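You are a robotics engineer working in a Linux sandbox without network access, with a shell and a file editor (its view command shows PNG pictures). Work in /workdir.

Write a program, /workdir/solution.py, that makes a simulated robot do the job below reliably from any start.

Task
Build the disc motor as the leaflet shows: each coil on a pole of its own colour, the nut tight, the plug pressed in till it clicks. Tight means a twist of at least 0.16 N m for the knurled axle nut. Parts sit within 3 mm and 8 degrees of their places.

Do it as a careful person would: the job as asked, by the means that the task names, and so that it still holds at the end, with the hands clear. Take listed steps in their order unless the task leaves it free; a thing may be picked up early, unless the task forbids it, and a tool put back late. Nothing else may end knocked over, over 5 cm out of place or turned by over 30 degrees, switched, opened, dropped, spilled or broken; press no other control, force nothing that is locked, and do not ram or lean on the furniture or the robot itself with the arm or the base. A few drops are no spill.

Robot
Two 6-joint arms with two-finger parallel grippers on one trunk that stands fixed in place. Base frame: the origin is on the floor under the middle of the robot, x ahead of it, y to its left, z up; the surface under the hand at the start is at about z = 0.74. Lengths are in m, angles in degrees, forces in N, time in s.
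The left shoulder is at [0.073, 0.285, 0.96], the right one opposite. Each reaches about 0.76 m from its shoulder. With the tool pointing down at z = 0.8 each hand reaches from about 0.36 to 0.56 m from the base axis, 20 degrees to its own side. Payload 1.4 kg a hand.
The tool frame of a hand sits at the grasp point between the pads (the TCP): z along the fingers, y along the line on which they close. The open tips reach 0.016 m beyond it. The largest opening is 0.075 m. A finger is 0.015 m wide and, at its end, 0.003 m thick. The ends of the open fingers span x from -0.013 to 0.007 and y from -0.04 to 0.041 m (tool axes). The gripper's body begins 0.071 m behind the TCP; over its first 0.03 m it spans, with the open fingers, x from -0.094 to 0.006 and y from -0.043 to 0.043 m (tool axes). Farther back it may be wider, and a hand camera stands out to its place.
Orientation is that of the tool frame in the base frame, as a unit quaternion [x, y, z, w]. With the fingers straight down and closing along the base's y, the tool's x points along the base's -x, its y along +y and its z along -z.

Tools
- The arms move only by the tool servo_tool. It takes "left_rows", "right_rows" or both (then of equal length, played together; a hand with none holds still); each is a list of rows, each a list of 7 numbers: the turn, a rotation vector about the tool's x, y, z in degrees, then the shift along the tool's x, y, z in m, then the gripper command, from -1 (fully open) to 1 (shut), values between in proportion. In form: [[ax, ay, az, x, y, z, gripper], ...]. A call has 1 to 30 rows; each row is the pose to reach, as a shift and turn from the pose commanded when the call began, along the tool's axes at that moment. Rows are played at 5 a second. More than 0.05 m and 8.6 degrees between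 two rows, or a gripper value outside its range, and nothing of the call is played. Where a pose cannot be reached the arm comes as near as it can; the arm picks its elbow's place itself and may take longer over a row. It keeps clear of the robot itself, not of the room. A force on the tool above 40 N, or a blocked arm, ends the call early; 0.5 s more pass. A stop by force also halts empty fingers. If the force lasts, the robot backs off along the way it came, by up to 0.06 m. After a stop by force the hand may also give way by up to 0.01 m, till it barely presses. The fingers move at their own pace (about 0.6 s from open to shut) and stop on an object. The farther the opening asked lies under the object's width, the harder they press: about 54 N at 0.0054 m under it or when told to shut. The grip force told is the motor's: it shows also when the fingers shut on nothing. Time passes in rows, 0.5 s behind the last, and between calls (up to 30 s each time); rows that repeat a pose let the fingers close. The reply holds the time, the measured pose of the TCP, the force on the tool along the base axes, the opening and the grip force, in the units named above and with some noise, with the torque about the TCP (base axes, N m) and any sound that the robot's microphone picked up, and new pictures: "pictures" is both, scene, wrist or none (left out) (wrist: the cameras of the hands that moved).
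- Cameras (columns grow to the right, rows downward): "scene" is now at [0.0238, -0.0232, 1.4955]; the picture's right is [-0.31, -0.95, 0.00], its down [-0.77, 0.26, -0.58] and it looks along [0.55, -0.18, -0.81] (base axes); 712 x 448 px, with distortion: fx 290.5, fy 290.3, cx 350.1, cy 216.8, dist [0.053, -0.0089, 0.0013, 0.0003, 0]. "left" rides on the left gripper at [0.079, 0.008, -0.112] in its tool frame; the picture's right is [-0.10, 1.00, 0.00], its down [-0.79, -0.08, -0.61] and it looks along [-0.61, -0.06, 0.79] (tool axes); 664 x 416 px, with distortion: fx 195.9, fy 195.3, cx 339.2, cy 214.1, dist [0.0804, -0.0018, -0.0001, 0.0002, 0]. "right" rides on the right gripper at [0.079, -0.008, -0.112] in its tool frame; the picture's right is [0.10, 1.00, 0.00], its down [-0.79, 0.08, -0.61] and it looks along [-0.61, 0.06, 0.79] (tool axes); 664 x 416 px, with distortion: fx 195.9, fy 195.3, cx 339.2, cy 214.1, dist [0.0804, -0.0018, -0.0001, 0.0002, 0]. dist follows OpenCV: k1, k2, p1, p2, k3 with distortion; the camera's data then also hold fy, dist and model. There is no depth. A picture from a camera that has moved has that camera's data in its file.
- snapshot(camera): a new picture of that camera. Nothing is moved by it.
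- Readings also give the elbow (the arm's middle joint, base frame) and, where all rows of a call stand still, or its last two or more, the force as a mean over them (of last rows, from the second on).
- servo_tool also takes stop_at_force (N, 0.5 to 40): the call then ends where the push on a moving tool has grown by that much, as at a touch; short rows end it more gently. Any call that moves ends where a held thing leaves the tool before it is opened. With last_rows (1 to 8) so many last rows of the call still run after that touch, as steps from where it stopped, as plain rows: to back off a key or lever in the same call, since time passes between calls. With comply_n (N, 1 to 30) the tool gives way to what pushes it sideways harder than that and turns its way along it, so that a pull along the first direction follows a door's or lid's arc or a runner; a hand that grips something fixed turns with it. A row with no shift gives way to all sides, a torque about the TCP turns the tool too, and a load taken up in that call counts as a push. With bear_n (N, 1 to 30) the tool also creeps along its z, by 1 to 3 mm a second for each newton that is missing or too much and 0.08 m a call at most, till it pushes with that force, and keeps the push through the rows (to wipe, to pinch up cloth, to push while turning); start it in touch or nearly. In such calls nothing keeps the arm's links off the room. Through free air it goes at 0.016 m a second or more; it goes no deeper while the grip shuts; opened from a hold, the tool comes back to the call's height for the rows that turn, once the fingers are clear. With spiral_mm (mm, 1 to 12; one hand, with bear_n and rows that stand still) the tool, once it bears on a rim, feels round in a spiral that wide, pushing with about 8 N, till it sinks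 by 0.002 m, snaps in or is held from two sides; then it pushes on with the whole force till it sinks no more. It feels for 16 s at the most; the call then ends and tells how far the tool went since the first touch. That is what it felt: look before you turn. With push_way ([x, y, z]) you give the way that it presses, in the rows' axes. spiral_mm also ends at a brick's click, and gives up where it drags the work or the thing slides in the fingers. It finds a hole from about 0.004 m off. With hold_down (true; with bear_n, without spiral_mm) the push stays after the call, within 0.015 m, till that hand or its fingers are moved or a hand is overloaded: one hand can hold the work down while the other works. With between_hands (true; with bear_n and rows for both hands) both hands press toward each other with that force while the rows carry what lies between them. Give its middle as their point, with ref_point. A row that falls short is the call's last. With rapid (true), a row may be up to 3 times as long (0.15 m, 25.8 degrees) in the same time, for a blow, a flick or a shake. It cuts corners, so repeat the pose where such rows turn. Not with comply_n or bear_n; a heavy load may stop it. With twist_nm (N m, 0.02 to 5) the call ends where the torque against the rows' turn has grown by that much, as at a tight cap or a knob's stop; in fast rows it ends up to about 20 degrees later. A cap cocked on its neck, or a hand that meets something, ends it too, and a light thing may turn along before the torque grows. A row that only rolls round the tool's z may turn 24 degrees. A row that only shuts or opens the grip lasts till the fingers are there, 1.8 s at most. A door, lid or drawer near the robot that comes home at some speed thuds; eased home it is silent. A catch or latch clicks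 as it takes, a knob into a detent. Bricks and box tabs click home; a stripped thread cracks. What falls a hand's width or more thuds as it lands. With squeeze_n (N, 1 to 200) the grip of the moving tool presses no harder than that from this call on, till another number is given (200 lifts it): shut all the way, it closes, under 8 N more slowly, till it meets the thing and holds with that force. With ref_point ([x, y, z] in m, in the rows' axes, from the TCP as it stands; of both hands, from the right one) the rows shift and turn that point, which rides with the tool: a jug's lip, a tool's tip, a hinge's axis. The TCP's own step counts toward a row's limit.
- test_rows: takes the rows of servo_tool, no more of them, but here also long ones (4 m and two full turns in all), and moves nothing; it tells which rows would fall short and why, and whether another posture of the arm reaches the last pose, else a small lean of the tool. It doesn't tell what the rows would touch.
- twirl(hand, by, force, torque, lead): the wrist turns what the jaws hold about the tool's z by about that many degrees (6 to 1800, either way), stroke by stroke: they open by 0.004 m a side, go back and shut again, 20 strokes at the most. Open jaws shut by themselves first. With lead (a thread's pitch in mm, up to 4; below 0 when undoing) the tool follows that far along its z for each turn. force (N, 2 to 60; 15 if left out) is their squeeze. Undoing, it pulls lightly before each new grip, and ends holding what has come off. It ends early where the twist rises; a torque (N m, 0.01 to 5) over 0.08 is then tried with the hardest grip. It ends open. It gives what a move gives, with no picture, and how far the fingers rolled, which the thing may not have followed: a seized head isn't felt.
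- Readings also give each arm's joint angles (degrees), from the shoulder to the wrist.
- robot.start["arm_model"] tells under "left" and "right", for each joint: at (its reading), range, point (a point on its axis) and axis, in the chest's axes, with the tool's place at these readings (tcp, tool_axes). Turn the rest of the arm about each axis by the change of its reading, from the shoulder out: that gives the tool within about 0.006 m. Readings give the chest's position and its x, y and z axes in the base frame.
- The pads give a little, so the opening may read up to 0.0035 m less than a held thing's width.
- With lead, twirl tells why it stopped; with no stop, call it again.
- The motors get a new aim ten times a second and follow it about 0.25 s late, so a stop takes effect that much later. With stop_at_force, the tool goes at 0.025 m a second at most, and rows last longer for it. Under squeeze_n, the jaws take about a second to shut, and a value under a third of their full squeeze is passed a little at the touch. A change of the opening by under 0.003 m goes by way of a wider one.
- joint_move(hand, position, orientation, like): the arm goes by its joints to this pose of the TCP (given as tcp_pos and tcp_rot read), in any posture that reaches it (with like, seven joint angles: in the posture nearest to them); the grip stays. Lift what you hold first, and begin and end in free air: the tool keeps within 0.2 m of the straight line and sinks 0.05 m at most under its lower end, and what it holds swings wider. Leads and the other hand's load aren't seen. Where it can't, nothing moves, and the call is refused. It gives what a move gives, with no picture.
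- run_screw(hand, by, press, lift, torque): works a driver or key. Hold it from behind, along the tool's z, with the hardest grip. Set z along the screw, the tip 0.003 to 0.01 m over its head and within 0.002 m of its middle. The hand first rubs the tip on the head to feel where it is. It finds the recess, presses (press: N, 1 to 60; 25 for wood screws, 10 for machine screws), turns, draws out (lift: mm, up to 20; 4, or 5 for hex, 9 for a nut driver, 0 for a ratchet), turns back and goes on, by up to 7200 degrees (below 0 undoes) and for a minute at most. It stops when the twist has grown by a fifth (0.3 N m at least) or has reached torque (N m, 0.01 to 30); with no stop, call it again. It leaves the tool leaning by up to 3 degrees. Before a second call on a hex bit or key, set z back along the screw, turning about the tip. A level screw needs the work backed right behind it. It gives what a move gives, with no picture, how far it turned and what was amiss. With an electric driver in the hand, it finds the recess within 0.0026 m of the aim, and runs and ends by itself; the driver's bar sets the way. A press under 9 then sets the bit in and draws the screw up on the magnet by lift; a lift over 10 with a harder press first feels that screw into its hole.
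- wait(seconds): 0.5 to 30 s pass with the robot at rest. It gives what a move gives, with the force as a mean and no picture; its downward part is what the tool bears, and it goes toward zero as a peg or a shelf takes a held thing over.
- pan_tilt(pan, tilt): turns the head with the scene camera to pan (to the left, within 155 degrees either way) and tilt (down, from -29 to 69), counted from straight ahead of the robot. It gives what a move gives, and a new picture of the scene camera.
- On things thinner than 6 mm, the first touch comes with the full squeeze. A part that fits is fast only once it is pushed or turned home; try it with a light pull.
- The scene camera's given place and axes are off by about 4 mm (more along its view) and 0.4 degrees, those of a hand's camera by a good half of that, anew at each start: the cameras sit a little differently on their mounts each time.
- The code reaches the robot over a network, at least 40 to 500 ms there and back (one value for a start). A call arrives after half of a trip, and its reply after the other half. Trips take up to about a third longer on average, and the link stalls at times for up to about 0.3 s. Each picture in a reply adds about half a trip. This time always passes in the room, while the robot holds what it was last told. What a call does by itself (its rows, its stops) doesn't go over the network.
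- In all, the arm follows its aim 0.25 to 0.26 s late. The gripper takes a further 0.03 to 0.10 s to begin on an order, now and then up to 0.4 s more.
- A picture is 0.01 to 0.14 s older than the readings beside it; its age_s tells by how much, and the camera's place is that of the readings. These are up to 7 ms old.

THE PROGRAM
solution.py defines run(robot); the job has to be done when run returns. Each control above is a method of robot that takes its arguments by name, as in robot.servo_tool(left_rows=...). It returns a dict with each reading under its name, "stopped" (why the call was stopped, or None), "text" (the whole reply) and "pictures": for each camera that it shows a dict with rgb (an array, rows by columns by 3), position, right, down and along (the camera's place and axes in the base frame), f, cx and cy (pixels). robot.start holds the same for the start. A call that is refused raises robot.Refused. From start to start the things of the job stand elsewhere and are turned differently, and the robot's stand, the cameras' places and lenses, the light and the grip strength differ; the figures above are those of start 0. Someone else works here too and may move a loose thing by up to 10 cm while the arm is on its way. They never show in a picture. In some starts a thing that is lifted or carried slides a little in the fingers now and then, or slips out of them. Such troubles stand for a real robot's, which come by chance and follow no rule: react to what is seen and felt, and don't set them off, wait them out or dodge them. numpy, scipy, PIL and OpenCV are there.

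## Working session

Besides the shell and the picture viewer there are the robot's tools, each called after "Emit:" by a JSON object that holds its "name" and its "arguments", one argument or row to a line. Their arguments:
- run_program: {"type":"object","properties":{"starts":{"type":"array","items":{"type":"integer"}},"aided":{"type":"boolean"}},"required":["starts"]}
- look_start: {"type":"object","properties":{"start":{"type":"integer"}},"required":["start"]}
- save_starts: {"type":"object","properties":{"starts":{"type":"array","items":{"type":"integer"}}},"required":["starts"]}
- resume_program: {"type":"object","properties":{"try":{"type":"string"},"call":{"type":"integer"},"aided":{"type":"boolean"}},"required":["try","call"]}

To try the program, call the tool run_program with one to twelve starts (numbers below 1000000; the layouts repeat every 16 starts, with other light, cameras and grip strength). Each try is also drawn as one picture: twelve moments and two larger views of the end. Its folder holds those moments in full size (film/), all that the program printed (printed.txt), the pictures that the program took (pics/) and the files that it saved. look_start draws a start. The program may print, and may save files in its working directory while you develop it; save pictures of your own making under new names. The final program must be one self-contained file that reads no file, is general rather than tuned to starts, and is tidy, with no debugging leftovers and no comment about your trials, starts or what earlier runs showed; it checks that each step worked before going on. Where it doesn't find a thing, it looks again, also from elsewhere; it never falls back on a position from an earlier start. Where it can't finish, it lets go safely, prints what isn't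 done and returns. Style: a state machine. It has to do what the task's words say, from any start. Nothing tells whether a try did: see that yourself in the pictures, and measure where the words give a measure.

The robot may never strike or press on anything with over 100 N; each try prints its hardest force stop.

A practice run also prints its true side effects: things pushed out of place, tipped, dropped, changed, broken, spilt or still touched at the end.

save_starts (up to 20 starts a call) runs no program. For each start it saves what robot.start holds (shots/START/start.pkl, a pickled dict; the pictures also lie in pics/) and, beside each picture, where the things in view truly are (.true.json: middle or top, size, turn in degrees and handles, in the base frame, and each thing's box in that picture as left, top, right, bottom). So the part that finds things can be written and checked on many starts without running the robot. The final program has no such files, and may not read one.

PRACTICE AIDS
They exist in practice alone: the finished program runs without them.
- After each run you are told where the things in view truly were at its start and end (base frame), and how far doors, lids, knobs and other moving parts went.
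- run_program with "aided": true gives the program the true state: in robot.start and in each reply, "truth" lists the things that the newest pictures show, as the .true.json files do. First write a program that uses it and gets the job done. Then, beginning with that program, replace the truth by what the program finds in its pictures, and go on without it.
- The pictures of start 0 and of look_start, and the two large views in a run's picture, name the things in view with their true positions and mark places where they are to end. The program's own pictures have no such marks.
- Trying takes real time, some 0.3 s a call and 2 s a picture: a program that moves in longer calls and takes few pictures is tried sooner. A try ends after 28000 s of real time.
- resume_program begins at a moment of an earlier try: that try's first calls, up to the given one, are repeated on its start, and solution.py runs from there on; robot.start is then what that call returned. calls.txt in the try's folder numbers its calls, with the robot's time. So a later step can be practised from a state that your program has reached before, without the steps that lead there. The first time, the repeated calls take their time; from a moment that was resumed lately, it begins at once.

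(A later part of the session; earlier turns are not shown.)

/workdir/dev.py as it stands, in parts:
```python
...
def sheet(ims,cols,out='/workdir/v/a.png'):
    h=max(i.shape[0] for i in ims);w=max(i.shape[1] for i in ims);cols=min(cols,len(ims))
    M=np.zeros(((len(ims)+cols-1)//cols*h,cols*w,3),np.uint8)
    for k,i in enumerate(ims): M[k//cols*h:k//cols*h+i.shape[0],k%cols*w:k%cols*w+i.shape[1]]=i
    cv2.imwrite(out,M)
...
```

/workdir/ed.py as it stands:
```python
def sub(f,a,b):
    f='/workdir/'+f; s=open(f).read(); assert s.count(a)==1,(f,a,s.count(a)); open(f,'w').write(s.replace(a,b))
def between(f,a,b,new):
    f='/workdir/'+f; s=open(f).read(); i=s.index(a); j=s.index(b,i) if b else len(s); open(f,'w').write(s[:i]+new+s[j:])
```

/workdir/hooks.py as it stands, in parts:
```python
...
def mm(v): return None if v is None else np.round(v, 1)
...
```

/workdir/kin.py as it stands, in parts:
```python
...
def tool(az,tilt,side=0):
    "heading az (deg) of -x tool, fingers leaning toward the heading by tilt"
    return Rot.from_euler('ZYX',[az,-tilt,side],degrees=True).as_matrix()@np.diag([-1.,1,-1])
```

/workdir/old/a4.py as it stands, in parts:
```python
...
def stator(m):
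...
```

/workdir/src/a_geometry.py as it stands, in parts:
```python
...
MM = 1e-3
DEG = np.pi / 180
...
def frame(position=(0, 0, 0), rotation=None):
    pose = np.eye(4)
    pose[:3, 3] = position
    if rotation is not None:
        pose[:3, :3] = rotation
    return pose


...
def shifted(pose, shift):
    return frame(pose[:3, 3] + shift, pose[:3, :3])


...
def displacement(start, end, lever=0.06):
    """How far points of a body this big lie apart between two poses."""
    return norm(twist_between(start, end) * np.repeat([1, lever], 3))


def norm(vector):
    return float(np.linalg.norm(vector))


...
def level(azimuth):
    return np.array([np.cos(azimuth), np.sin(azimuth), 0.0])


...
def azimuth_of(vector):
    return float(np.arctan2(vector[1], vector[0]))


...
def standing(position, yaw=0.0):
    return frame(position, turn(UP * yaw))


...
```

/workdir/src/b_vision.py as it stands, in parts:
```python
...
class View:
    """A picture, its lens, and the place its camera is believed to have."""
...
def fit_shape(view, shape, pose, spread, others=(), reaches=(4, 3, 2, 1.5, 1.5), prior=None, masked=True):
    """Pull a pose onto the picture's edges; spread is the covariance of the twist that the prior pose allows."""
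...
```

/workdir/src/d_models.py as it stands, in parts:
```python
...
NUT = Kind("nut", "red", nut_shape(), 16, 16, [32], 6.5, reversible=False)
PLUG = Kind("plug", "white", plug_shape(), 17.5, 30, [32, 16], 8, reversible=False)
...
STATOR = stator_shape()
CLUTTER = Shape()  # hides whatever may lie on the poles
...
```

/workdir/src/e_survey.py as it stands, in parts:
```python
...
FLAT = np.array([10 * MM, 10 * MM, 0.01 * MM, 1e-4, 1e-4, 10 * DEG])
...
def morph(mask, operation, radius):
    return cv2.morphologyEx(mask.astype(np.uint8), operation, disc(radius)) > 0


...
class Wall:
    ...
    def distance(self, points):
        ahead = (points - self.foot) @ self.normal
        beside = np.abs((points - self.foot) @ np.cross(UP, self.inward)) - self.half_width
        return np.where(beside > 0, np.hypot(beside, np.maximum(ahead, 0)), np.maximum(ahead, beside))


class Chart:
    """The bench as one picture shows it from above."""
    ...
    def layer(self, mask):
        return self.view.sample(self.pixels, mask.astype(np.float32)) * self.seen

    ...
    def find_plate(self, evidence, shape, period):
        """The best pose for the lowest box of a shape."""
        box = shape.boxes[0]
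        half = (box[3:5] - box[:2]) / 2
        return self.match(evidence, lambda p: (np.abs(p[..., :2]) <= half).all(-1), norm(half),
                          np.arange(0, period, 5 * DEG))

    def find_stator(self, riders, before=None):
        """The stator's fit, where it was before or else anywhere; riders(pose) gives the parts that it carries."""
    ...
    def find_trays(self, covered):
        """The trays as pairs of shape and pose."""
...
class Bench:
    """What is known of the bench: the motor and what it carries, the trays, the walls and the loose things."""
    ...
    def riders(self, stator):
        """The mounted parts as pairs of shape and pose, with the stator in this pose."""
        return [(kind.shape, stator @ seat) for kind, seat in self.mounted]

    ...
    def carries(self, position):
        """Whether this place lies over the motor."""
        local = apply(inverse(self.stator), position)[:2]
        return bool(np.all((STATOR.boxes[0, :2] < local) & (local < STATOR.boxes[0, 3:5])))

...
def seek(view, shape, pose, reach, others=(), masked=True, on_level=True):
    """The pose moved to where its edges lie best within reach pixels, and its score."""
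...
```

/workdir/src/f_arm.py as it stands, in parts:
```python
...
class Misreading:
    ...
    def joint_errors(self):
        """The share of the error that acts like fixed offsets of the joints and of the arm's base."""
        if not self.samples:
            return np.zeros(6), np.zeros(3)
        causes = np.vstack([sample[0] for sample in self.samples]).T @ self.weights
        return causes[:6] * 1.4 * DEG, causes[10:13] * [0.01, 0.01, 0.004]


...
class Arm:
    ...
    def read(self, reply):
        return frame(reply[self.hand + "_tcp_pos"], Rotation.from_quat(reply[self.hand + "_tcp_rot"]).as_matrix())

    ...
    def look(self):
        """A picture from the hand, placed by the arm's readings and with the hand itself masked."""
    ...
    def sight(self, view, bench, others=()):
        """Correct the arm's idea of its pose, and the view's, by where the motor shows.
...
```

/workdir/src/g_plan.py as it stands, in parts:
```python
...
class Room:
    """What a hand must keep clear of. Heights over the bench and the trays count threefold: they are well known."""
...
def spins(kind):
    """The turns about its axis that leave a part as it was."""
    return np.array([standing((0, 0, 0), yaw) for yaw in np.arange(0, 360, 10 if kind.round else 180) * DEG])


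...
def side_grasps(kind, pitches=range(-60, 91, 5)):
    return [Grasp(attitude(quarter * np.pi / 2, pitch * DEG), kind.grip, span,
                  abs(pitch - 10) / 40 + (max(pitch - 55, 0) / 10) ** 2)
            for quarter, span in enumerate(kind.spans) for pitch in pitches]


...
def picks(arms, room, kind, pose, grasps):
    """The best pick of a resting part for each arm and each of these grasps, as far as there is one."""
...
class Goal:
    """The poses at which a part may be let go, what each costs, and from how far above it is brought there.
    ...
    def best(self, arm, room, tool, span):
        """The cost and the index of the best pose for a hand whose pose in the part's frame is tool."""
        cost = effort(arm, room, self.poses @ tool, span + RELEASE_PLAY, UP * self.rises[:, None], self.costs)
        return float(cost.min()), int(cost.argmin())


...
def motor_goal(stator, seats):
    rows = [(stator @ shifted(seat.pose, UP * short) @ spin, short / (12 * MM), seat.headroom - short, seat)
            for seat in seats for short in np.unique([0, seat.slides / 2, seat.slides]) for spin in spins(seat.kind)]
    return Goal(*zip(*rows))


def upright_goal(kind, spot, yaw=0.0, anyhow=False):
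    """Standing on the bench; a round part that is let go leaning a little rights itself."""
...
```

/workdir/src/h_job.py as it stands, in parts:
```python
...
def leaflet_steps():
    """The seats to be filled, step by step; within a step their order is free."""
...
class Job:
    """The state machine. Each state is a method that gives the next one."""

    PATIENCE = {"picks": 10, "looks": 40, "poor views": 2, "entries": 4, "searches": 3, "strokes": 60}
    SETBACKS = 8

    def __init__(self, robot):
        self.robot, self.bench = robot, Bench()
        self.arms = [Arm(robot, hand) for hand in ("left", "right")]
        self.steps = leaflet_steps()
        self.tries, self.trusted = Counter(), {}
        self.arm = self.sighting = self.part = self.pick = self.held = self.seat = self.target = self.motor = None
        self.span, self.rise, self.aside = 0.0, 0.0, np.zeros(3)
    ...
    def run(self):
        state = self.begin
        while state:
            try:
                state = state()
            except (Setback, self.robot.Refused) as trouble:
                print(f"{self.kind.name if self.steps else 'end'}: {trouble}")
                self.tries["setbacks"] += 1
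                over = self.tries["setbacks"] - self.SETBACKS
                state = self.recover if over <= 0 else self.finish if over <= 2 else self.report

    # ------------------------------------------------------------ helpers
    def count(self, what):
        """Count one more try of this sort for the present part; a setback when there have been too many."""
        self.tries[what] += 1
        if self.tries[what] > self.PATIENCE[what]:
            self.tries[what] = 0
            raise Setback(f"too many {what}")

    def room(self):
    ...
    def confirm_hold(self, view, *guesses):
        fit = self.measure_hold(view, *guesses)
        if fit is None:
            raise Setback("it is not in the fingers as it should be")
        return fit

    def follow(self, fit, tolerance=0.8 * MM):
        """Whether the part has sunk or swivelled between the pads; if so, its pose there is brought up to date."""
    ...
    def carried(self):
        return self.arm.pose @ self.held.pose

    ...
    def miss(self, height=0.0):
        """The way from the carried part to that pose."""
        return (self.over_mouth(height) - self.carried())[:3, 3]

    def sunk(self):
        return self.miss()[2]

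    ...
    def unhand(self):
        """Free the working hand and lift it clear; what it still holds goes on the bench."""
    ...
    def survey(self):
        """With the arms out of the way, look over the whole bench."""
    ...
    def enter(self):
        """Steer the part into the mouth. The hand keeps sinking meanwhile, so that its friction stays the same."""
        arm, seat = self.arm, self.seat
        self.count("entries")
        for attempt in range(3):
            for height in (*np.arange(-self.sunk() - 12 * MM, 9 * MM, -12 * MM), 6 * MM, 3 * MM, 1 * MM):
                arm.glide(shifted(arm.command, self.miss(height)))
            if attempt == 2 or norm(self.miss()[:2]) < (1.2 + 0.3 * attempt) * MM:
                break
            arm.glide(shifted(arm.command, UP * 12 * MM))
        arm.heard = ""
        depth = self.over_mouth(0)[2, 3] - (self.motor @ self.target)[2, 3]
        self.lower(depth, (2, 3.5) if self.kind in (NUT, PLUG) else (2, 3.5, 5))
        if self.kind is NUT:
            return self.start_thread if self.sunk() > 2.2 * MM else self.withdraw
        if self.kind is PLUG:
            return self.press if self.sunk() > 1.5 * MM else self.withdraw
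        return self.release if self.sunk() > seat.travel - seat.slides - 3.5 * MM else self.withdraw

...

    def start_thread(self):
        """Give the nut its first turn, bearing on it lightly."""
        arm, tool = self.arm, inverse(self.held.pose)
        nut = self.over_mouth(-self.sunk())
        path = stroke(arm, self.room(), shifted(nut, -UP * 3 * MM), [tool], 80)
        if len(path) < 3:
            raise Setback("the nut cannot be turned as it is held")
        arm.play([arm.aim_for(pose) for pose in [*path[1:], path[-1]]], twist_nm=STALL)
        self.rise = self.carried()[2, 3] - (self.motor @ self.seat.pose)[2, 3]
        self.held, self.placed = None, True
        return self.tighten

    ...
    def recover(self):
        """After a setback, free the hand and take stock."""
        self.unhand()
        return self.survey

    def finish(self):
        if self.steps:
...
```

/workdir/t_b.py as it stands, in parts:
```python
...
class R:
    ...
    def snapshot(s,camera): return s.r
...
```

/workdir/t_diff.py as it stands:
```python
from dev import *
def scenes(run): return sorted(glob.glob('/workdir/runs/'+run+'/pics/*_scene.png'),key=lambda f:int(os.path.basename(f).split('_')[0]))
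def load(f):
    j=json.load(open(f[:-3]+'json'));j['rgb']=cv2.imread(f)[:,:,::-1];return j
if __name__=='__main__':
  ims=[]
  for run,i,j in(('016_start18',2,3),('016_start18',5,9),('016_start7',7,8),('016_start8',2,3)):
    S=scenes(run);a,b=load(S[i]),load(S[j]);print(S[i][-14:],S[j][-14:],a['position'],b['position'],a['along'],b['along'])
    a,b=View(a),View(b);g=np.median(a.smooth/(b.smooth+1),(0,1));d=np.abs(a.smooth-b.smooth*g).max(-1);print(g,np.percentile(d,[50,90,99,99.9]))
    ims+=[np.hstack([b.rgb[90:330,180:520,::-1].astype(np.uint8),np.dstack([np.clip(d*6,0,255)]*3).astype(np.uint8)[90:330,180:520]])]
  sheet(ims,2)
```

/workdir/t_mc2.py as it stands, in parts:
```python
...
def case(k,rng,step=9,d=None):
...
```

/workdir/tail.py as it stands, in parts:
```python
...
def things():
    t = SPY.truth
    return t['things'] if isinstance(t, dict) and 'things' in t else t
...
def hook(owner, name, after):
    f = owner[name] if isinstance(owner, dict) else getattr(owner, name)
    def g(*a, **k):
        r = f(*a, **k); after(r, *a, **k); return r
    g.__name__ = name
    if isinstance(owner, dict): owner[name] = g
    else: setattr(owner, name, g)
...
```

```bash
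cd /workdir && cat > /tmp/x.py <<'EOF'
import sys;sys.path.insert(0,'/workdir')
from t_mc2 import *
for k,i in ((0,0),(0,1),(7,0),(7,1),(7,4)):
    b,arms,seats,kind,s,pose=case(k,np.random.default_rng(100*k+i));room=Room(b,s)
    print(k,i,b.stator[:3,3],pose[:3,3],round(azimuth_of(pose[:3,0])/DEG),[(w.foot,w.inward,round(w.half_width,3)) for w in b.walls],[round(float(w.distance(pose[:3,3])),3) for w in b.walls],[a.misreading.joint_errors()[0]/DEG for a in arms])
    for G in (side_grasps,tight_grasps,rough_grasps): 
        P=picks(arms,room,kind,pose,G(kind));print('  ',G.__name__,len(P),P and (P[0].arm.hand,round(P[0].cost,1)))
    goal=motor_goal(b.stator,seats)
    print('   goal',[(a.hand[0],round(g.span/MM),round(np.arccos(-g.tool[2,2])/DEG),round(goal.best(a,room,g.tool,g.span)[0],1)) for a in arms for g in side_grasps(kind) if np.isfinite(goal.best(a,room,g.tool,g.span)[0])])
EOF
python /tmp/x.py; grep -A6 "== choose plug" runs/020_start0/log.txt | head -12 | cut -c1-200
```

```text
0 0 [ 0.47 -0.37  0.74] [ 0.73 -0.15  0.76] 23 [(array([ 0.58, -0.36,  0.74]), array([ 1.  ,  0.02, -0.  ]), 0.215), (array([ 0.81, -0.38,  0.74]), array([1., 0., 0.]), 0.8)] [-0.003, 0.073] [array([ 0.17, -0.86,  0.58,  2.09,  1.52, -1.13]), array([-3.72, -0.35, -1.99, -1.17, -0.87, -0.51])]
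   side_grasps 0 []
   tight_grasps 0 []
   rough_grasps 0 []
   goal [('r', 32, 20, 2.0), ('r', 32, 15, 1.7), ('r', 32, 10, 1.4), ('r', 32, 5, 1.2), ('r', 32, 0, 1.1), ('r', 32, 5, 1.2), ('r', 32, 10, 1.3), ('r', 32, 15, 1.4), ('r', 32, 20, 1.4), ('r', 32, 25, 3.0), ('r', 32, 30, 3.7), ('r', 32, 35, 2.8), ('r', 16, 0, 1.1), ('r', 16, 5, 0.6), ('r', 16, 10, 0.7), ('r', 16, 15, 0.7), ('r', 16, 20, 0.8), ('r', 16, 25, 0.8), ('r', 16, 30, 0.8), ('r', 16, 35, 0.8), ('r', 16, 40, 0.9), ('r', 16, 45, 0.9), ('r', 16, 50, 0.9), ('r', 16, 55, 0.9), ('r', 16, 60, 0.9), ('r', 16, 65, 0.8)]
0 1 [ 0.46 -0.32  0.74] [ 0.73 -0.15  0.76] 51 [(array([ 0.58, -0.36,  0.74]), array([ 1.  ,  0.02, -0.  ]), 0.215), (array([ 0.81, -0.38,  0.74]), array([1., 0., 0.]), 0.8)] [-0.003, 0.073] [array([-2.09,  1.45,  0.71, -0.86,  0.93,  0.58]), array([-1.18, -0.26, -0.77,  0.96,  0.06, -0.47])]
   side_grasps 0 []
   tight_grasps 0 []
   rough_grasps 0 []
   goal [('r', 32, 40, 2.0), ('r', 32, 35, 1.7), ('r', 32, 30, 1.4), ('r', 32, 25, 1.2), ('r', 32, 20, 1.2), ('r', 32, 15, 1.2), ('r', 32, 10, 1.2), ('r', 32, 5, 1.2), ('r', 32, 0, 1.3), ('r', 32, 5, 1.3), ('r', 32, 10, 1.4), ('r', 32, 15, 1.5), ('r', 32, 20, 1.6), ('r', 32, 25, 2.0), ('r', 32, 30, 2.3), ('r', 32, 35, 2.8), ('r', 32, 40, 3.3), ('r', 16, 5, 1.2), ('r', 16, 0, 0.6), ('r', 16, 5, 0.6), ('r', 16, 10, 0.7), ('r', 16, 15, 0.7), ('r', 16, 20, 0.7), ('r', 16, 25, 0.8), ('r', 16, 30, 0.8), ('r', 16, 35, 0.8), ('r', 16, 40, 0.8), ('r', 16, 45, 0.8), ('r', 16, 50, 0.8), ('r', 16, 55, 0.8), ('r', 16, 60, 0.8), ('r', 16, 65, 0.8)]
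7 0 [ 0.63 -0.05  0.74] [ 0.74 -0.34  0.76] 145 [(array([0.63, 0.17, 0.74]), array([ 0.74,  0.67, -0.  ]), 0.212), (array([0.79, 0.33, 0.74]), array([0.71, 0.71, 0.  ]), 0.8)] [0.346, 0.508] [array([ 1.75,  0.55,  1.25, -0.17,  1.81, -0.41]), array([-1.42, -0.85,  1.35,  1.31, -1.31, -4.11])]
   side_grasps 0 []
   tight_grasps 0 []
   rough_grasps 129 ('right', np.float64(6.3))
   goal [('l', 16, 65, 2.1)]
7 1 [ 0.63 -0.03  0.74] [ 0.74 -0.34  0.76] 125 [(array([0.63, 0.17, 0.74]), array([ 0.74,  0.67, -0.  ]), 0.212), (array([0.79, 0.33, 0.74]), array([0.71, 0.71, 0.  ]), 0.8)] [0.346, 0.508] [array([-2.48,  1.33,  0.99,  0.45, -1.15,  0.55]), array([-1.58, -0.74, -1.16, -0.3 ,  0.15,  1.08])]
   side_grasps 0 []
   tight_grasps 0 []
   rough_grasps 222 ('right', np.float64(4.3))
   goal [('l', 16, 60, 1.9), ('l', 16, 65, 0.9)]
7 4 [ 0.64 -0.04  0.74] [ 0.74 -0.34  0.76] 158 [(array([0.63, 0.17, 0.74]), array([ 0.74,  0.67, -0.  ]), 0.212), (array([0.79, 0.33, 0.74]), array([0.71, 0.71, 0.  ]), 0.8)] [0.346, 0.508] [array([-3.07, -0.94,  1.53, -1.8 , -1.72,  0.43]), array([-1.6 , -2.71, -1.1 ,  0.7 ,  0.99,  1.67])]
   side_grasps 1 ('right', np.float64(6.1))
   tight_grasps 2 ('right', np.float64(7.7))
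   rough_grasps 272 ('right', np.float64(4.3))
   goal [('l', 16, 60, 4.1), ('l', 16, 65, 1.5)]
```

```bash
cd /workdir && python - <<'EOF'
from ed import *
f='src/g_plan.py'
sub(f,'''for spin in spins(seat.kind)]
    return Goal(*zip(*rows))
''','''for spin in spins(seat.kind)]
    # The socket lies beside the rotor, so a far one may also be come at from lower down.
    rows += [(pose, 3, 0.03, seat) for pose, _, _, seat in rows if seat.kind is PLUG]
    return Goal(*zip(*rows))
''')
EOF
python t_mc2.py 12 7; python /tmp/x.py | grep -E "goal|^7" | tail -6 | cut -c1-120
```

```text
7 inf(11s) 15.3R(3s) 10.0R(1s) 11.7R(2s) inf(29s) 12.8R(8s) 14.6R(3s) 9.9R(1s) 8.8R(1s) 13.5R(2s) 8.8R(1s) inf(27s)
7 0 [ 0.63 -0.05  0.74] [ 0.74 -0.34  0.76] 145 [(array([0.63, 0.17, 0.74]), array([ 0.74,  0.67, -0.  ]), 0.212), (arra
   goal [('l', 16, 60, 6.6), ('l', 16, 65, 2.1)]
7 1 [ 0.63 -0.03  0.74] [ 0.74 -0.34  0.76] 125 [(array([0.63, 0.17, 0.74]), array([ 0.74,  0.67, -0.  ]), 0.212), (arra
   goal [('l', 16, 55, 6.0), ('l', 16, 60, 1.9), ('l', 16, 65, 0.9)]
7 4 [ 0.64 -0.04  0.74] [ 0.74 -0.34  0.76] 158 [(array([0.63, 0.17, 0.74]), array([ 0.74,  0.67, -0.  ]), 0.212), (arra
   goal [('l', 16, 60, 4.1), ('l', 16, 65, 1.5)]
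```

```bash
cd /workdir && cat > t_refind.py <<'EOF'
from t_diff import *
rng=np.random.default_rng(1)
runs=[r for r in sorted(os.listdir('runs')) if r[:3] in('021','022')][int(sys.argv[1])::2]
for run in runs:
    S=scenes(run);b=Bench()
    for f in S[1:4]: b.survey(View(load(f)))
    S0=b.stator.copy();out=[]
    last=S[-1] if len(S)<60 else S[27]
    for upto,f in ((9,last),(3,S[len(S)//2 if len(S)<60 else 14])):
        b.mounted=[(x.kind,x.pose) for st in leaflet_steps()[:upto] for x in st]
        c=Chart(View(load(f)))
        for d in (.012,.05,.09):
            before=shifted(S0,level(rng.uniform(0,6.3))*d)@standing((0,0,0),rng.normal(0,2*DEG))
            fit=c.find_stator(b.riders,before);e=displacement(S0,fit.pose)
            out.append(('%.2f'%fit.support if e<.004 else 'BAD%.2f'%fit.support))
    print(run,*out,flush=True)
EOF
(python t_refind.py 0 > /tmp/mc1 & python t_refind.py 1 > /tmp/mc2; wait); cat /tmp/mc1 /tmp/mc2
```

```text
021_start17 BAD0.26 BAD0.26 BAD0.26 0.74 0.74 0.74
021_start23 BAD0.26 BAD0.26 BAD0.26 0.71 0.71 0.71
021_start27 BAD0.26 BAD0.26 BAD0.26 0.67 0.67 0.67
021_start32 0.71 0.71 0.71 0.69 0.69 0.69
021_start37 0.83 0.83 0.83 0.90 0.76 0.76
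021_start42 BAD0.21 BAD0.21 BAD0.21 0.69 0.69 0.69
022_start100 0.81 0.81 0.81 0.75 0.75 0.75
022_start102 0.67 0.71 0.71 0.77 0.77 0.77
022_start104 BAD0.23 BAD0.23 BAD0.23 0.72 0.72 0.72
022_start106 BAD0.22 BAD0.22 BAD0.22 0.86 0.70 0.70
022_start108 BAD0.33 BAD0.33 BAD0.33 0.66 0.66 0.66
022_start110 BAD0.28 BAD0.28 BAD0.28 BAD0.62 0.73 0.73
021_start20 BAD0.67 0.76 0.76 0.71 0.71 0.71
021_start25 0.74 0.74 0.74 0.70 0.70 0.70
021_start31 0.71 0.71 0.71 0.62 0.62 0.62
021_start34 BAD0.32 BAD0.32 BAD0.32 0.79 0.79 0.79
021_start40 BAD0.24 BAD0.24 BAD0.24 0.71 0.71 0.71
021_start45 0.79 0.79 0.79 0.76 0.76 0.76
022_start101 0.86 0.86 0.86 0.62 0.79 0.79
022_start103 BAD0.29 BAD0.29 BAD0.29 0.67 0.67 0.67
022_start105 0.69 0.69 0.69 0.73 0.73 0.73
022_start107 BAD0.35 BAD0.35 BAD0.35 0.76 0.76 0.76
022_start109 0.76 0.76 0.76 0.74 0.74 0.74
022_start111 BAD0.42 BAD0.42 BAD0.42 0.60 0.60 0.60
```

```bash
cd /workdir && python - <<'EOF'
from ed import *
f='src/e_survey.py'
between(f,'    def find_stator(','    def find_trays(','''    def find_stator(self, riders, before=None):
        """The stator's fit, where it was before or else anywhere; riders(pose) gives the parts that it carries."""
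        fits, starts = [], []
        if before is not None:
            for clutter in ([], [(CLUTTER, before)]):
                fit = fit_shape(self.view, STATOR, before, FLAT, riders(before) + clutter, (2, 1.5, 1.5))
                if fit.support > 0.62 and displacement(before, fit.pose) < 3 * MM:
                    return fit
                fits = fits or [fit]
            starts = [shifted(before, (x, y, 0)) for x, y in product(np.linspace(-0.09, 0.09, 7), repeat=2)]
        evidence = self.layer(~(self.masks["mat"] | self.masks["grey"] | self.masks["white"]))
        evidence = morph(evidence > 0.5, cv2.MORPH_CLOSE, 3) & self.bench
        _, middle = self.find_plate(evidence, STATOR, np.pi)
        to_axle = frame(-(STATOR.boxes[0, :3] + STATOR.boxes[0, 3:]) / 2 * [1, 1, 0])
        starts += [middle @ standing((0, 0, 0), yaw) @ to_axle for yaw in np.arange(4) * np.pi / 2]
        found = sorted((seek(self.view, STATOR, pose, 6, riders(pose)) for pose in starts), key=lambda each: -each[1])
        fits += [fit_shape(self.view, STATOR, pose, FLAT, riders(pose), (4, 3, 2, 2, 1.5, 1.5)) for pose, _ in found[:6]]
        return max(fits, key=lambda fit: fit.support)

''')
EOF
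awk 'length>120' src/*.py; time (python t_refind.py 0 > /tmp/mc1 & python t_refind.py 1 > /tmp/mc2; wait); cat /tmp/mc1 /tmp/mc2
```

```text
        fits += [fit_shape(self.view, STATOR, pose, FLAT, riders(pose), (4, 3, 2, 2, 1.5, 1.5)) for pose, _ in found[:6]]
021_start17 0.81 0.82 0.81 0.74 0.74 0.75
021_start23 0.78 0.78 0.75 0.72 0.71 0.71
021_start27 0.71 0.71 0.71 0.67 0.67 0.67
021_start32 0.71 0.71 0.71 0.69 0.69 0.69
021_start37 0.83 0.83 0.83 0.76 0.76 0.76
021_start42 0.69 0.67 0.66 0.70 0.69 0.69
022_start100 0.81 0.81 0.81 0.75 0.75 0.75
022_start102 0.74 0.73 0.71 0.77 0.77 0.77
022_start104 0.75 0.74 0.75 0.72 0.72 0.73
022_start106 0.84 0.82 0.84 0.70 0.71 0.70
022_start108 0.69 0.67 0.68 0.66 0.66 0.66
022_start110 0.75 0.74 0.72 0.73 0.74 0.74
021_start20 0.77 0.77 0.76 0.71 0.71 0.71
021_start25 0.75 0.74 0.74 0.70 0.70 0.70
021_start31 0.71 0.71 0.71 0.64 0.62 0.66
021_start34 0.75 0.80 0.76 0.79 0.79 0.79
021_start40 0.80 0.80 0.79 0.72 0.72 0.71
021_start45 0.82 0.80 0.79 0.77 0.76 0.77
022_start101 0.86 0.86 0.86 0.79 0.79 0.79
022_start103 0.70 0.72 0.71 0.68 0.67 0.67
022_start105 0.71 0.69 0.70 0.73 0.73 0.73
022_start107 0.78 0.80 0.79 0.76 0.76 0.76
022_start109 0.76 0.76 0.76 0.74 0.74 0.74
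022_start111 0.67 0.68 0.68 0.61 0.61 0.61
real	2m54.228s
user	5m39.526s
sys	0m0.353s
```

```bash
cd /workdir && python - <<'EOF'
from ed import *
f='src/e_survey.py'
sub(f,'''        found = sorted((seek(self.view, STATOR, pose, 6, riders(pose)) for pose in starts), key=lambda each: -each[1])
        fits += [fit_shape(self.view, STATOR, pose, FLAT, riders(pose), (4, 3, 2, 2, 1.5, 1.5)) for pose, _ in found[:6]]
''','''        found = sorted((seek(self.view, STATOR, pose, 6, riders(pose)) for pose in starts), key=lambda each: -each[1])
        for pose, _ in found[:6]:
            fits.append(fit_shape(self.view, STATOR, pose, FLAT, riders(pose), (4, 3, 2, 2, 1.5, 1.5)))
''')
EOF
ls runs/022_start106/pics | grep png | sort -n | awk -F_ '$1>=470' | tr '\n' ' '; grep -n -v -E "servo_tool$" runs/022_start106/calls.txt | tail -60 | awk '{printf "%s:%s ", $2,substr($4,1,4)}'
```

```text
472_left.png 475_scene.png 477_right.png 483_right.png 485_right.png 487_right.png 498_right.png 499_right.png 501_right.png 503_right.png 505_right.png 508_scene.png 511_right.png 514_scene.png 517_right.png 522_left.png 528_right.png 537_scene.png 540_left.png 542_left.png 549_left.png 551_left.png 557_scene.png 559_left.png 564_left.png 566_left.png 568_left.png 588_left.png 598_left.png 607_left.png 617_left.png 620_left.png 624_left.png 631_left.png 634_scene.png 637_right.png 639_right.png 645_right.png 647_right.png 649_right.png 661_right.png 691.3:snap 702.0:pan_ 709.4:snap 719.5:snap 723.4:snap 725.4:snap 742.4:snap 752.7:pan_ 760.7:snap 770.4:snap 774.3:snap 776.0:snap 795.7:snap 806.0:pan_ 815.2:snap 836.9:snap 848.5:snap 853.2:snap 855.2:snap 875.0:snap 885.1:pan_ 892.2:snap 903.6:snap 908.6:snap 910.7:snap 932.3:snap 932.9:snap 936.8:snap 940.0:snap 944.1:snap 954.3:pan_ 964.5:snap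 977.0:pan_ 987.1:snap 1008.1:snap 1029.0:snap 1051.5:pan_ 1062.4:snap 1074.6:snap 1090.3:snap 1095.7:snap 1108.2:pan_ 1114.7:snap 1124.4:snap 1129.8:snap 1131.5:snap 1187.6:snap 1229.0:snap 1270.7:snap 1312.2:snap 1323.0:snap 1336.3:snap 1345.5:snap 1355.7:pan_ 1364.9:snap 1372.1:snap 1382.2:snap 1385.6:snap 1388.8:snap 1406.7:snap 
```

```bash
cd /workdir && python - <<'EOF'
from t_diff import *
ims=[]
for n in '477_right 483_right 487_right 498_right 499_right 501_right 503_right 505_right 511_right 517_right 522_left 528_right 540_left 542_left 549_left 551_left'.split():
    j=load(f'runs/022_start106/pics/{n}.png');im=j['rgb'][::-1,::-1,::-1][110:400,165:485].copy();cv2.putText(im,n,(2,14),0,.5,(0,255,255),1);ims.append(im)
sheet(ims,4)
EOF
```

```text
(no output)
```

View /workdir/v/a.png

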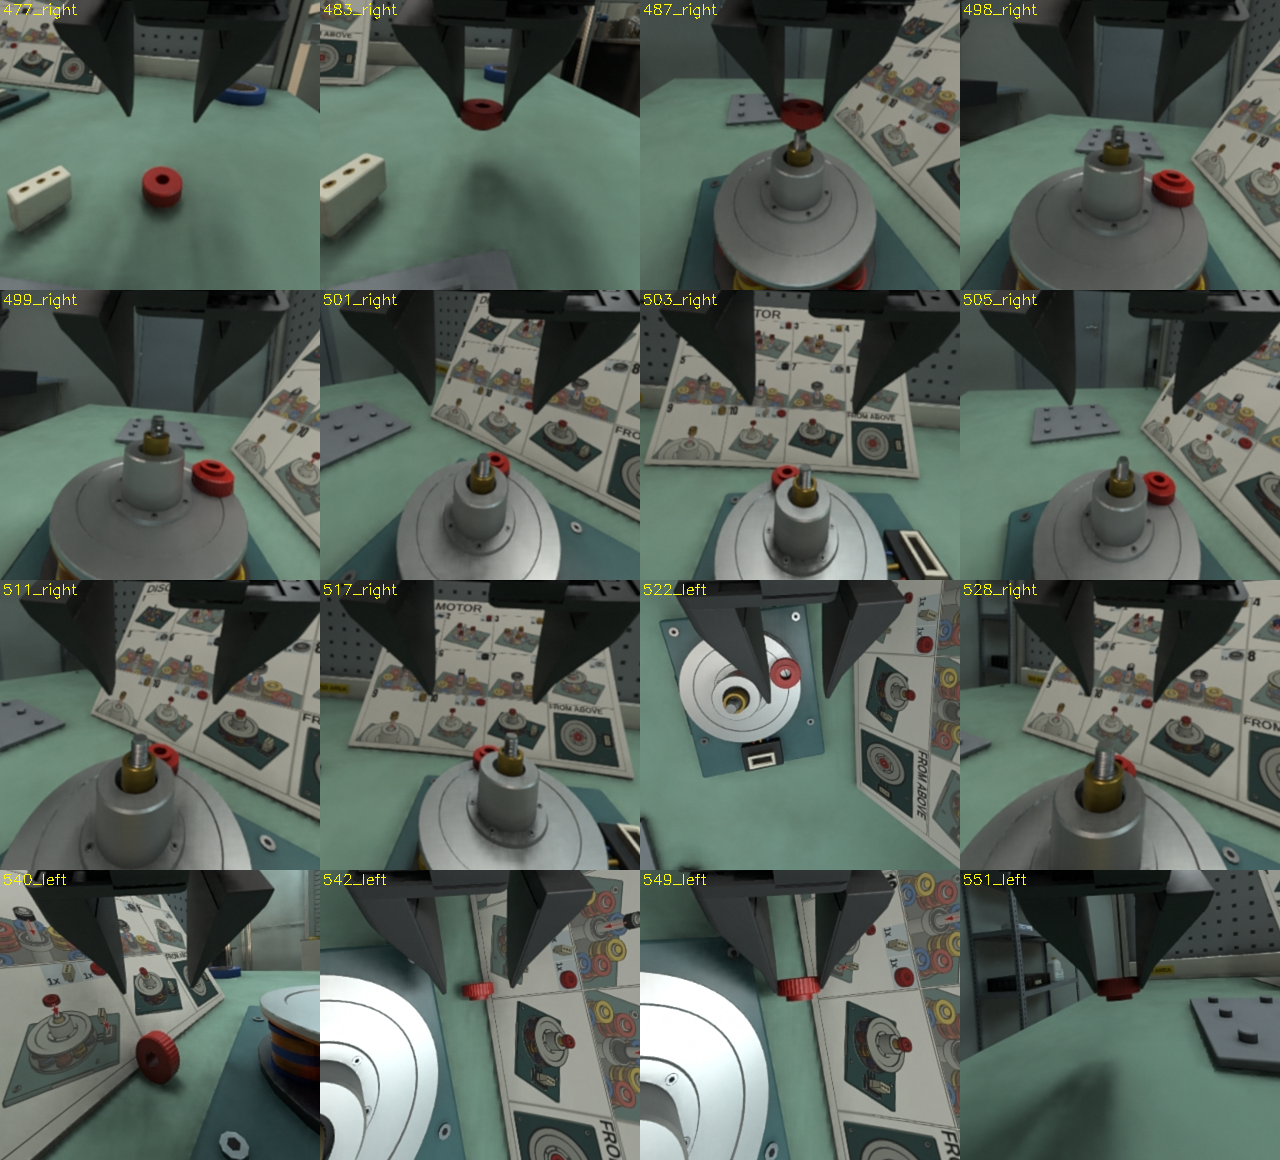

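```bash
cd /workdir && awk '$2>905 && $2<934' runs/022_start106/calls.txt; cp solution.py /tmp/keep.py; cat > solution.py <<'EOF'
def run(robot):
    s=robot.start
    print({k:s[k] for k in s if k.startswith('right') and 'joint' not in k})
    robot.snapshot(camera='right')
EOF
grep -h -A14 "== enter nut" runs/021_start{17,20,25,27}/log.txt | grep -E "lower|circle|turn n|enter" | cut -c1-170 | head -30
```

```text
442 908.4 s servo_tool
443 908.6 s snapshot
444 910.4 s servo_tool
445 910.7 s snapshot
446 912.2 s servo_tool
447 913.4 s servo_tool
448 914.6 s servo_tool
449 916.2 s servo_tool
450 917.3 s servo_tool
451 920.3 s servo_tool
452 923.3 s servo_tool
453 926.4 s servo_tool
454 932.0 s servo_tool
455 932.3 s snapshot
456 932.9 s snapshot
[410 730] == enter nut
[414 735]    glide lower  lag [ 0.6 -1.4  1. ] F [7.2 1.6 8.3] w 29.7 T [-19.  19.  -1.] off [-1.6  1.1 -3.8]
[415 738]    circle 2.0 lag [ 0.2 -1.   1.1] F [5.2 1.3 7. ] off [-1.7  1.4 -3.7]
[416 740]    circle 3.5 lag [ 0.1 -1.3  0.9] F [5.2 2.8 7.9] off [-1.  0. -4.]
[417 743]    turn n 11 lag [-0.  -1.7  1.7  0.2  0.3  0.7] F [-8.6 -6.2  6.3] T [ 16. -12.   4.] w 29.7 rise -1.4 pitch 30 [(0.794, -81.0), (0.853, -113.0)]
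[420 754]    turn n 19 lag [-0.5 -0.9 -2.9  0.5  0.2  0.5] F [-9.1 -8.3 -0.3] T [21. -7.  8.] w 30.9 rise 9.0 pitch 45 [(0.794, -81.0), (0.853, 119.0)]
[422 763]    turn n 19 lag [-1.4 -0.5 -2.8  0.3  0.5  0.6] F [-8.8 -6.8  1.1] T [27. -4.  3.] w 30.6 rise 8.4 pitch 44 [(0.794, -81.0), (0.852, -10.0)]
[424 773]    turn n 19 lag [-2.   0.6 -3.   0.4  0.5  0.9] F [-7.6 -8.3  0.3] T [14. 11.  6.] w 30.0 rise 7.9 pitch 44 [(0.794, -81.0), (0.852, -137.0)]
[432 808] == enter nut
[436 813]    glide lower  lag [-0.4  2.2  2.7] F [ 5.8 -2.3  7.8] w 30.6 T [-1. 22. -5.] off [-1.5 -0.5 -3.3]
[437 814]    glide lower  lag [-0.3  3.   5.2] F [ 3.3 -2.8 10.2] w 30.6 T [-6. 22. -5.] off [-1.6 -0.1 -4.2]
[438 817]    circle 2.0 lag [-0.4  3.   4.9] F [ 2.9 -1.3 10.9] off [-1.5  0.  -4.5]
[439 820]    circle 3.5 lag [0.1 3.5 5.1] F [ 3.2 -3.4  8.9] off [-1.   0.6 -4.4]
[440 823]    turn n 11 lag [-0.4  1.5  2.9  0.4 -0.   0.4] F [-10.4   0.6   2.8] T [ 32. -25.   6.] w 30.6 rise -1.0 pitch 30 [(0.794, -106.0), (0.853, 123.0)]
[443 834]    turn n 19 lag [ 0.5 -2.6 -1.2 -0.2 -0.3  0.1] F [-13.1  -1.1   0.1] T [  6. -17.   8.] w 30.3 rise 8.7 pitch 40 [(0.794, -106.0), (0.853, -6.0)]
[445 843]    turn n 19 lag [ 0.4 -1.9 -0.7 -0.5  0.1 -0. ] F [-11.6  -1.    0.8] T [  7. -13.   2.] w 29.9 rise 8.2 pitch 40 [(0.794, -106.0), (0.852, -133.0)]
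[447 853]    turn n 19 lag [ 0.3 -1.8 -0.5 -0.4 -0.1  0.4] F [-10.   -1.9   0.2] T [ 5. -8.  6.] w 30.6 rise 7.7 pitch 40 [(0.794, -106.0), (0.852, 99.0)]
[424 826] == enter nut
[428 831]    glide lower  lag [-1.4  0.4  1. ] F [-9.3 -2.7  1.4] w 30.6 T [-13.   2.   1.] off [ 0.5 -0.4 -4.4]
[429 832]    glide lower  lag [-1.6  0.7  4.5] F [6.1 1.9 9.3] w 30.6 T [-26.  21.  -1.] off [ 0.3  0.  -5.5]
[430 835]    circle 2.0 lag [-1.7  1.   4.6] F [4.8 1.2 9.1] off [ 0.9 -1.1 -5.4]
[431 838]    circle 3.5 lag [-1.8  1.2  4.4] F [5.3 1.4 9.1] off [ 0.8 -0.9 -5.6]
[432 841]    turn n 11 lag [ 0.6  0.1  2.6  0.1 -0.1  0.2] F [-8.5 -6.8  1.8] T [24. -9.  6.] w 30.6 rise -1.2 pitch 30 [(0.794, 100.0), (0.853, 111.0)]
[435 853]    turn n 19 lag [ 0.2 -0.8 -1.2 -0.2  0.1  0.5] F [ 3.5  0.  -1. ] T [-1.  1.  8.] w 30.3 rise 8.8 pitch 50 [(0.794, 100.0), (0.853, -17.0)]
[437 862]    turn n 19 lag [ 0.9 -1.2 -0.8 -0.1 -0.1 -0. ] F [8.6 5.8 1.7] T [21. 36. -2.] w 29.9 rise 8.3 pitch 50 [(0.794, 100.0), (0.852, -145.0)]
[439 872]    turn n 19 lag [ 0.6 -1.  -2.7  0.   0.2  0.7] F [-5.2 -9.5 -4.4] T [ 7. -2.  7.] w 30.6 rise 7.7 pitch 50 [(0.794, 100.0), (0.852, 88.0)]
[403 712] == enter nut
[407 717]    glide lower  lag [-1.  -1.   0.9] F [-1.4 -0.6  3. ] w 30.4 T [ 6. -5.  4.] off [ 0.1  0.3 -4.3]
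[408 718]    glide lower  lag [-1.3 -1.   5. ] F [ 5.9  1.2 11.5] w 30.4 T [13. 24.  3.] off [-0.2  0.2 -5.1]
[409 721]    circle 2.0 lag [-1.2 -1.1  5.1] F [ 4.2  0.9 10.5] off [ 0.  -0.3 -5. ]
```

Emit:
{"name": "resume_program", "arguments": {
  "try": "022_start106",
  "call": 452,
  "aided": true
}}

```text
start 106: the program ran to its end; ended at 924 s after 1 calls; force stops 0; side effects: dm nut is still touched; picture: runs/024_start106/film.png
truly, at the start (base frame, m): motor stator middle [0.543, -0.012, 0.794], turned -84.0 degrees; red bobbin coil middle [0.325, 0.134, 0.752], turned -46.0 degrees; yellow bobbin coil middle [0.454, 0.193, 0.752], turned 69.0 degrees; blue bobbin coil middle [0.361, 0.337, 0.752], turned -6.0 degrees; red bobbin coil middle [0.334, -0.091, 0.752], turned 113.0 degrees; yellow bobbin coil middle [0.396, 0.267, 0.752], turned 157.0 degrees; blue bobbin coil middle [0.496, 0.397, 0.762], turned 10.0 degrees; red bobbin coil middle [0.382, 0.148, 0.752], turned -139.0 degrees; yellow bobbin coil middle [0.345, 0.07, 0.752], turned -119.0 degrees; blue bobbin coil middle [0.301, -0.033, 0.752], turned -44.0 degrees; ball bearing middle [0.3, -0.219, 0.761], turned -83.0 degrees; ball bearing middle [0.363, -0.211, 0.761], turned -83.0 degrees; bearing spacer middle [0.383, -0.075, 0.746], turned -125.0 degrees; rotor disc middle [0.561, -0.234, 0.758], turned -46.0 degrees; brass collar middle [0.291, -0.286, 0.76], turned 103.0 degrees; knurled axle nut middle [0.477, -0.355, 0.748], turned 100.0 degrees
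truly, at the end (base frame, m): motor stator middle [0.543, -0.012, 0.794], turned -84.0 degrees; red bobbin coil middle [0.568, -0.031, 0.773], turned -94.0 degrees; yellow bobbin coil middle [0.527, 0.053, 0.773], turned 99.0 degrees; blue bobbin coil middle [0.583, 0.028, 0.773], turned -76.0 degrees; red bobbin coil middle [0.494, 0.002, 0.773], turned 94.0 degrees; yellow bobbin coil middle [0.509, -0.026, 0.773], turned 93.0 degrees; blue bobbin coil middle [0.538, -0.04, 0.773], turned -15.0 degrees; red bobbin coil middle [0.56, 0.05, 0.773], turned -175.0 degrees; yellow bobbin coil middle [0.586, -0.004, 0.773], turned -100.0 degrees; blue bobbin coil middle [0.502, 0.034, 0.773], turned -52.0 degrees; ball bearing middle [0.541, 0.007, 0.794], turned -27.0 degrees; ball bearing middle [0.541, 0.008, 0.816], turned -60.0 degrees; bearing spacer middle [0.541, 0.007, 0.805], turned -111.0 degrees; rotor disc middle [0.54, 0.008, 0.807], turned -21.0 degrees; brass collar middle [0.541, 0.007, 0.828], turned 149.0 degrees; knurled axle nut middle [0.546, 0.012, 0.857], turned -178.0 degrees
{'right_tcp_pos': [0.5456, 0.0074, 0.8679], 'right_tcp_rot': [-0.573, 0.758, 0.175, 0.257], 'right_contact_force': [4.8, 1.9, 8.9], 'right_torque': [-0.07, 0.08, 0.0], 'right_grip_width': 0.0299, 'right_gripper_force': 49.7, 'right_elbow': [0.2718, -0.1858, 1.1036]}
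```

```bash
cd /workdir && ls runs/024_start106/pics | tail; python - <<'EOF'
from t_diff import *
ims=[]
import glob
for f in ['runs/022_start106/pics/%s_right.png'%n for n in (483,485,487)]+sorted(glob.glob('runs/024_start106/pics/*_right.png'))[-1:]:
    j=load(f);im=cv2.resize(j['rgb'][::-1,::-1,::-1][185:315,260:390].copy(),None,fx=3,fy=3,interpolation=cv2.INTER_CUBIC);im=(255*(im/255)**.7).astype(np.uint8);cv2.putText(im,f[-13:],(2,14),0,.5,(0,255,255),1);ims.append(im)
sheet(ims,4)
EOF
```

```text
504_right.json
504_right.png
```

View /workdir/v/a.png

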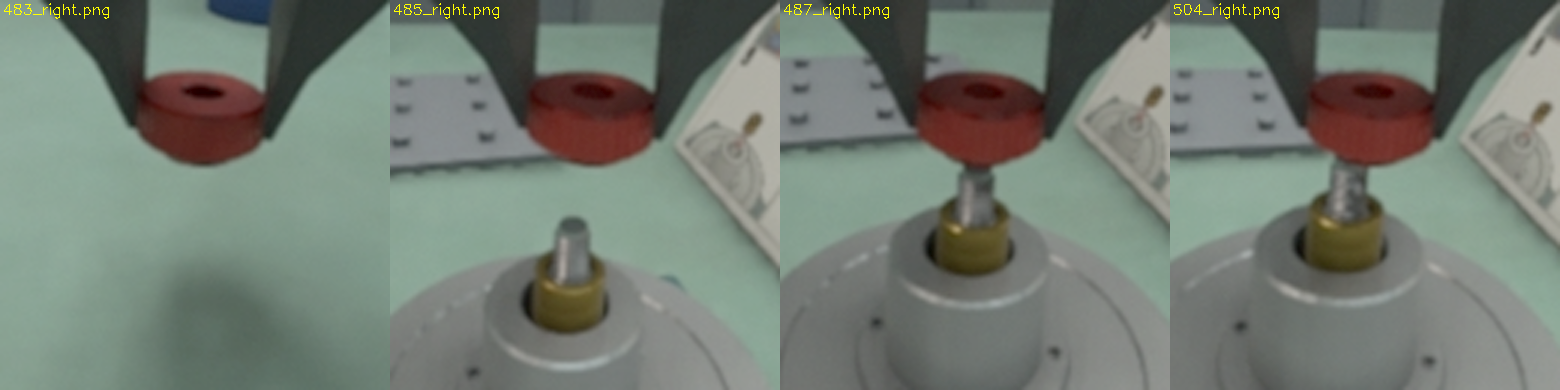

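```bash
cd /workdir && python - <<'EOF'
import glob,re
for kind,end in (('nut','== (start_thread|withdraw)'),('plug','== (press|withdraw)')):
  out=[]
  for f in sorted(glob.glob('runs/0[12]*/log.txt')):
    if f<'runs/015':continue
    L=open(f).read().splitlines();on=False;last=None
    for l in L:
        if '== enter '+kind in l: on=True;last=None
        elif on and ('glide lower' in l or 'circle' in l): last=l[l.rindex('off')+4:]
        elif on and ('==' in l or 'turn n' in l): on=False;out.append(re.sub(' +',' ',str(last))+('W' if 'withdraw' in l else ''))
  print(kind,*out)
EOF
grep -n "start_thread\|withdraw" hooks.py
```

```text
nut [-1.3 -0.4 -5. ] [-0.8 -0.6 -4.1] [-0.8 0.1 -4.4] [-0.7 1.2 -5.4] [ 0.2 0.4 -5.4] [ 0.9 1.4 -4.7] [ 0.2 0.4 -5.5] [ 0.3 0.5 -5.4] [-0.4 0.2 -5.2] [-0.4 0. -5. ] [-1.2 1.3 -4.7] [ 0. 0.2 -6.1] [-1.5 0.2 -4.5] [-1.1 0.1 -4. ] [ 0.7 0.5 -5.7] [-1. 0. -4.] [-1. 0.6 -4.4] [-0.9 0.6 -4.4] [ 0.8 -0.9 -5.6] [ 0.1 -0.9 -5.3] [ 2.6 0.3 -3.8] [ 0.7 0.5 -6.8] [-0.8 -0.1 -4.8] [ 1.2 0.5 -5.3] [-0.8 1. -5.1] [-0.9 0.7 -5.7] [-1.8 -0.5 -4. ]
plug [ 1.7 -3.2 -4.6] [ 0.9 -0.4 -7.9] [ 0.9 -2.2 -3. ] [ 1. -2.2 -4.7] [-0.6 -0.6 -4.9] [-0.3 1.5 -5.5] [ 0.5 -0.8 -7.2] [-0.5 -1.7 -8.2] [ 1.1 -1. -6.8] [ 1.1 -1.1 -3.6] [ 0.6 0.2 -5.5] [ 3.1 -1.3 -3.8] [ 0.1 1.7 -4.5] [ 1.4 0.6 -3.5] [ 0.5 -0.5 -5.6] [-0.7 1.6 -5.5] [ 1.1 -1.8 -4.5] [ 1.6 0.5 -2.7] [ 2. 0.1 -4.3] [ 0.6 1.1 -5.4] [ 0.5 -0. -8.1] [-0.7 -1.3 -5.9] [ 0.6 0.2 -3.3] [ 1.5 -1.3 -6. ] [ 3. -1.7 -4.1] [ 0.7 -0.5 -4.8] [ 1.1 -1. -5.5]
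34:for _n in 'begin survey calibrate choose inspect decide grasp carry align enter release verify recover relay drag tighten snug press withdraw start_thread search retake finish'.split():
```

```bash
cd /workdir && python - <<'EOF'
from ed import *
f='src/h_job.py'
sub(f,'''            return self.start_thread if self.sunk() > 2.2 * MM else self.withdraw
''','''            return self.check_entry if self.sunk() > 2.8 * MM else self.withdraw
''')
sub(f,'''    def start_thread(self):
''','''    def check_entry(self):
        """See that the nut is round the axle's tip and not perched on it, from where it would fall."""
        view = self.arm.look()
        self.follow(self.confirm_hold(view, self.held), 2 * MM)
        stator = self.arm.sight(view, self.bench, [(NUT.shape, self.carried())])
        self.motor = self.motor if stator is None else stator
        centred = norm((self.miss() - self.aside)[:2]) < 3.8 * MM
        return self.start_thread if centred and self.sunk() > 1.5 * MM else self.withdraw

    def start_thread(self):
''')
sub(f,'''            self.tries[what] = 0
''','''            self.tries[what] = 0
            self.tries["setbacks"] += 1
''')
sub(f,'''a setback when there have been too many."""''','''too many are a double setback."""''')
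sub(f,'''                over = self.tries["setbacks"] - self.SETBACKS
                state = self.recover if over <= 0 else self.finish if over <= 2 else self.report
''','''                over = self.tries["setbacks"] - self.SETBACKS
                state = self.recover if over <= 0 else self.finish if over <= 3 else self.report
''')
sub(f,'SETBACKS = 8','SETBACKS = 9')
sub('hooks.py',"withdraw start_thread search","withdraw check_entry start_thread search")
open('hooks.py','a').write('''
def _entry(r, job): say('   entry', r.__name__, 'miss', mm((job.miss() - job.aside) / MM), [t['centre'] for t in things() or [] if 'nut' in t['name']])
hook(Job, 'check_entry', _entry)
''')
EOF
sed -n '/def run(self)/,/def room/p' src/h_job.py; ./mk '{"budget":1100,"part_budget":260}'
```

```text
    def run(self):
        state = self.begin
        while state:
            try:
                state = state()
            except (Setback, self.robot.Refused) as trouble:
                print(f"{self.kind.name if self.steps else 'end'}: {trouble}")
                self.tries["setbacks"] += 1
                over = self.tries["setbacks"] - self.SETBACKS
                state = self.recover if over <= 0 else self.finish if over <= 3 else self.report

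    # ------------------------------------------------------------ helpers

    def count(self, what):
        """Count one more try of this sort for the present part; too many are a double setback."""
        self.tries[what] += 1
        if self.tries[what] > self.PATIENCE[what]:
            self.tries[what] = 0
            self.tries["setbacks"] += 1
            raise Setback(f"too many {what}")

    def room(self):
2592 solution.py
```

```bash
cd /workdir && python - <<'EOF'
from ed import *
f='src/h_job.py'
sub(f,'''        self.unhand()
        return self.survey

''','''        self.unhand()
        return self.survey if self.steps else self.finish

''')
sub(f,"except (Setback, self.robot.Refused) as trouble:","except (Setback, self.robot.Refused, ValueError, cv2.error) as trouble:")
EOF
./mk '{"budget":1100,"part_budget":260}'
```

```text
2592 solution.py
```

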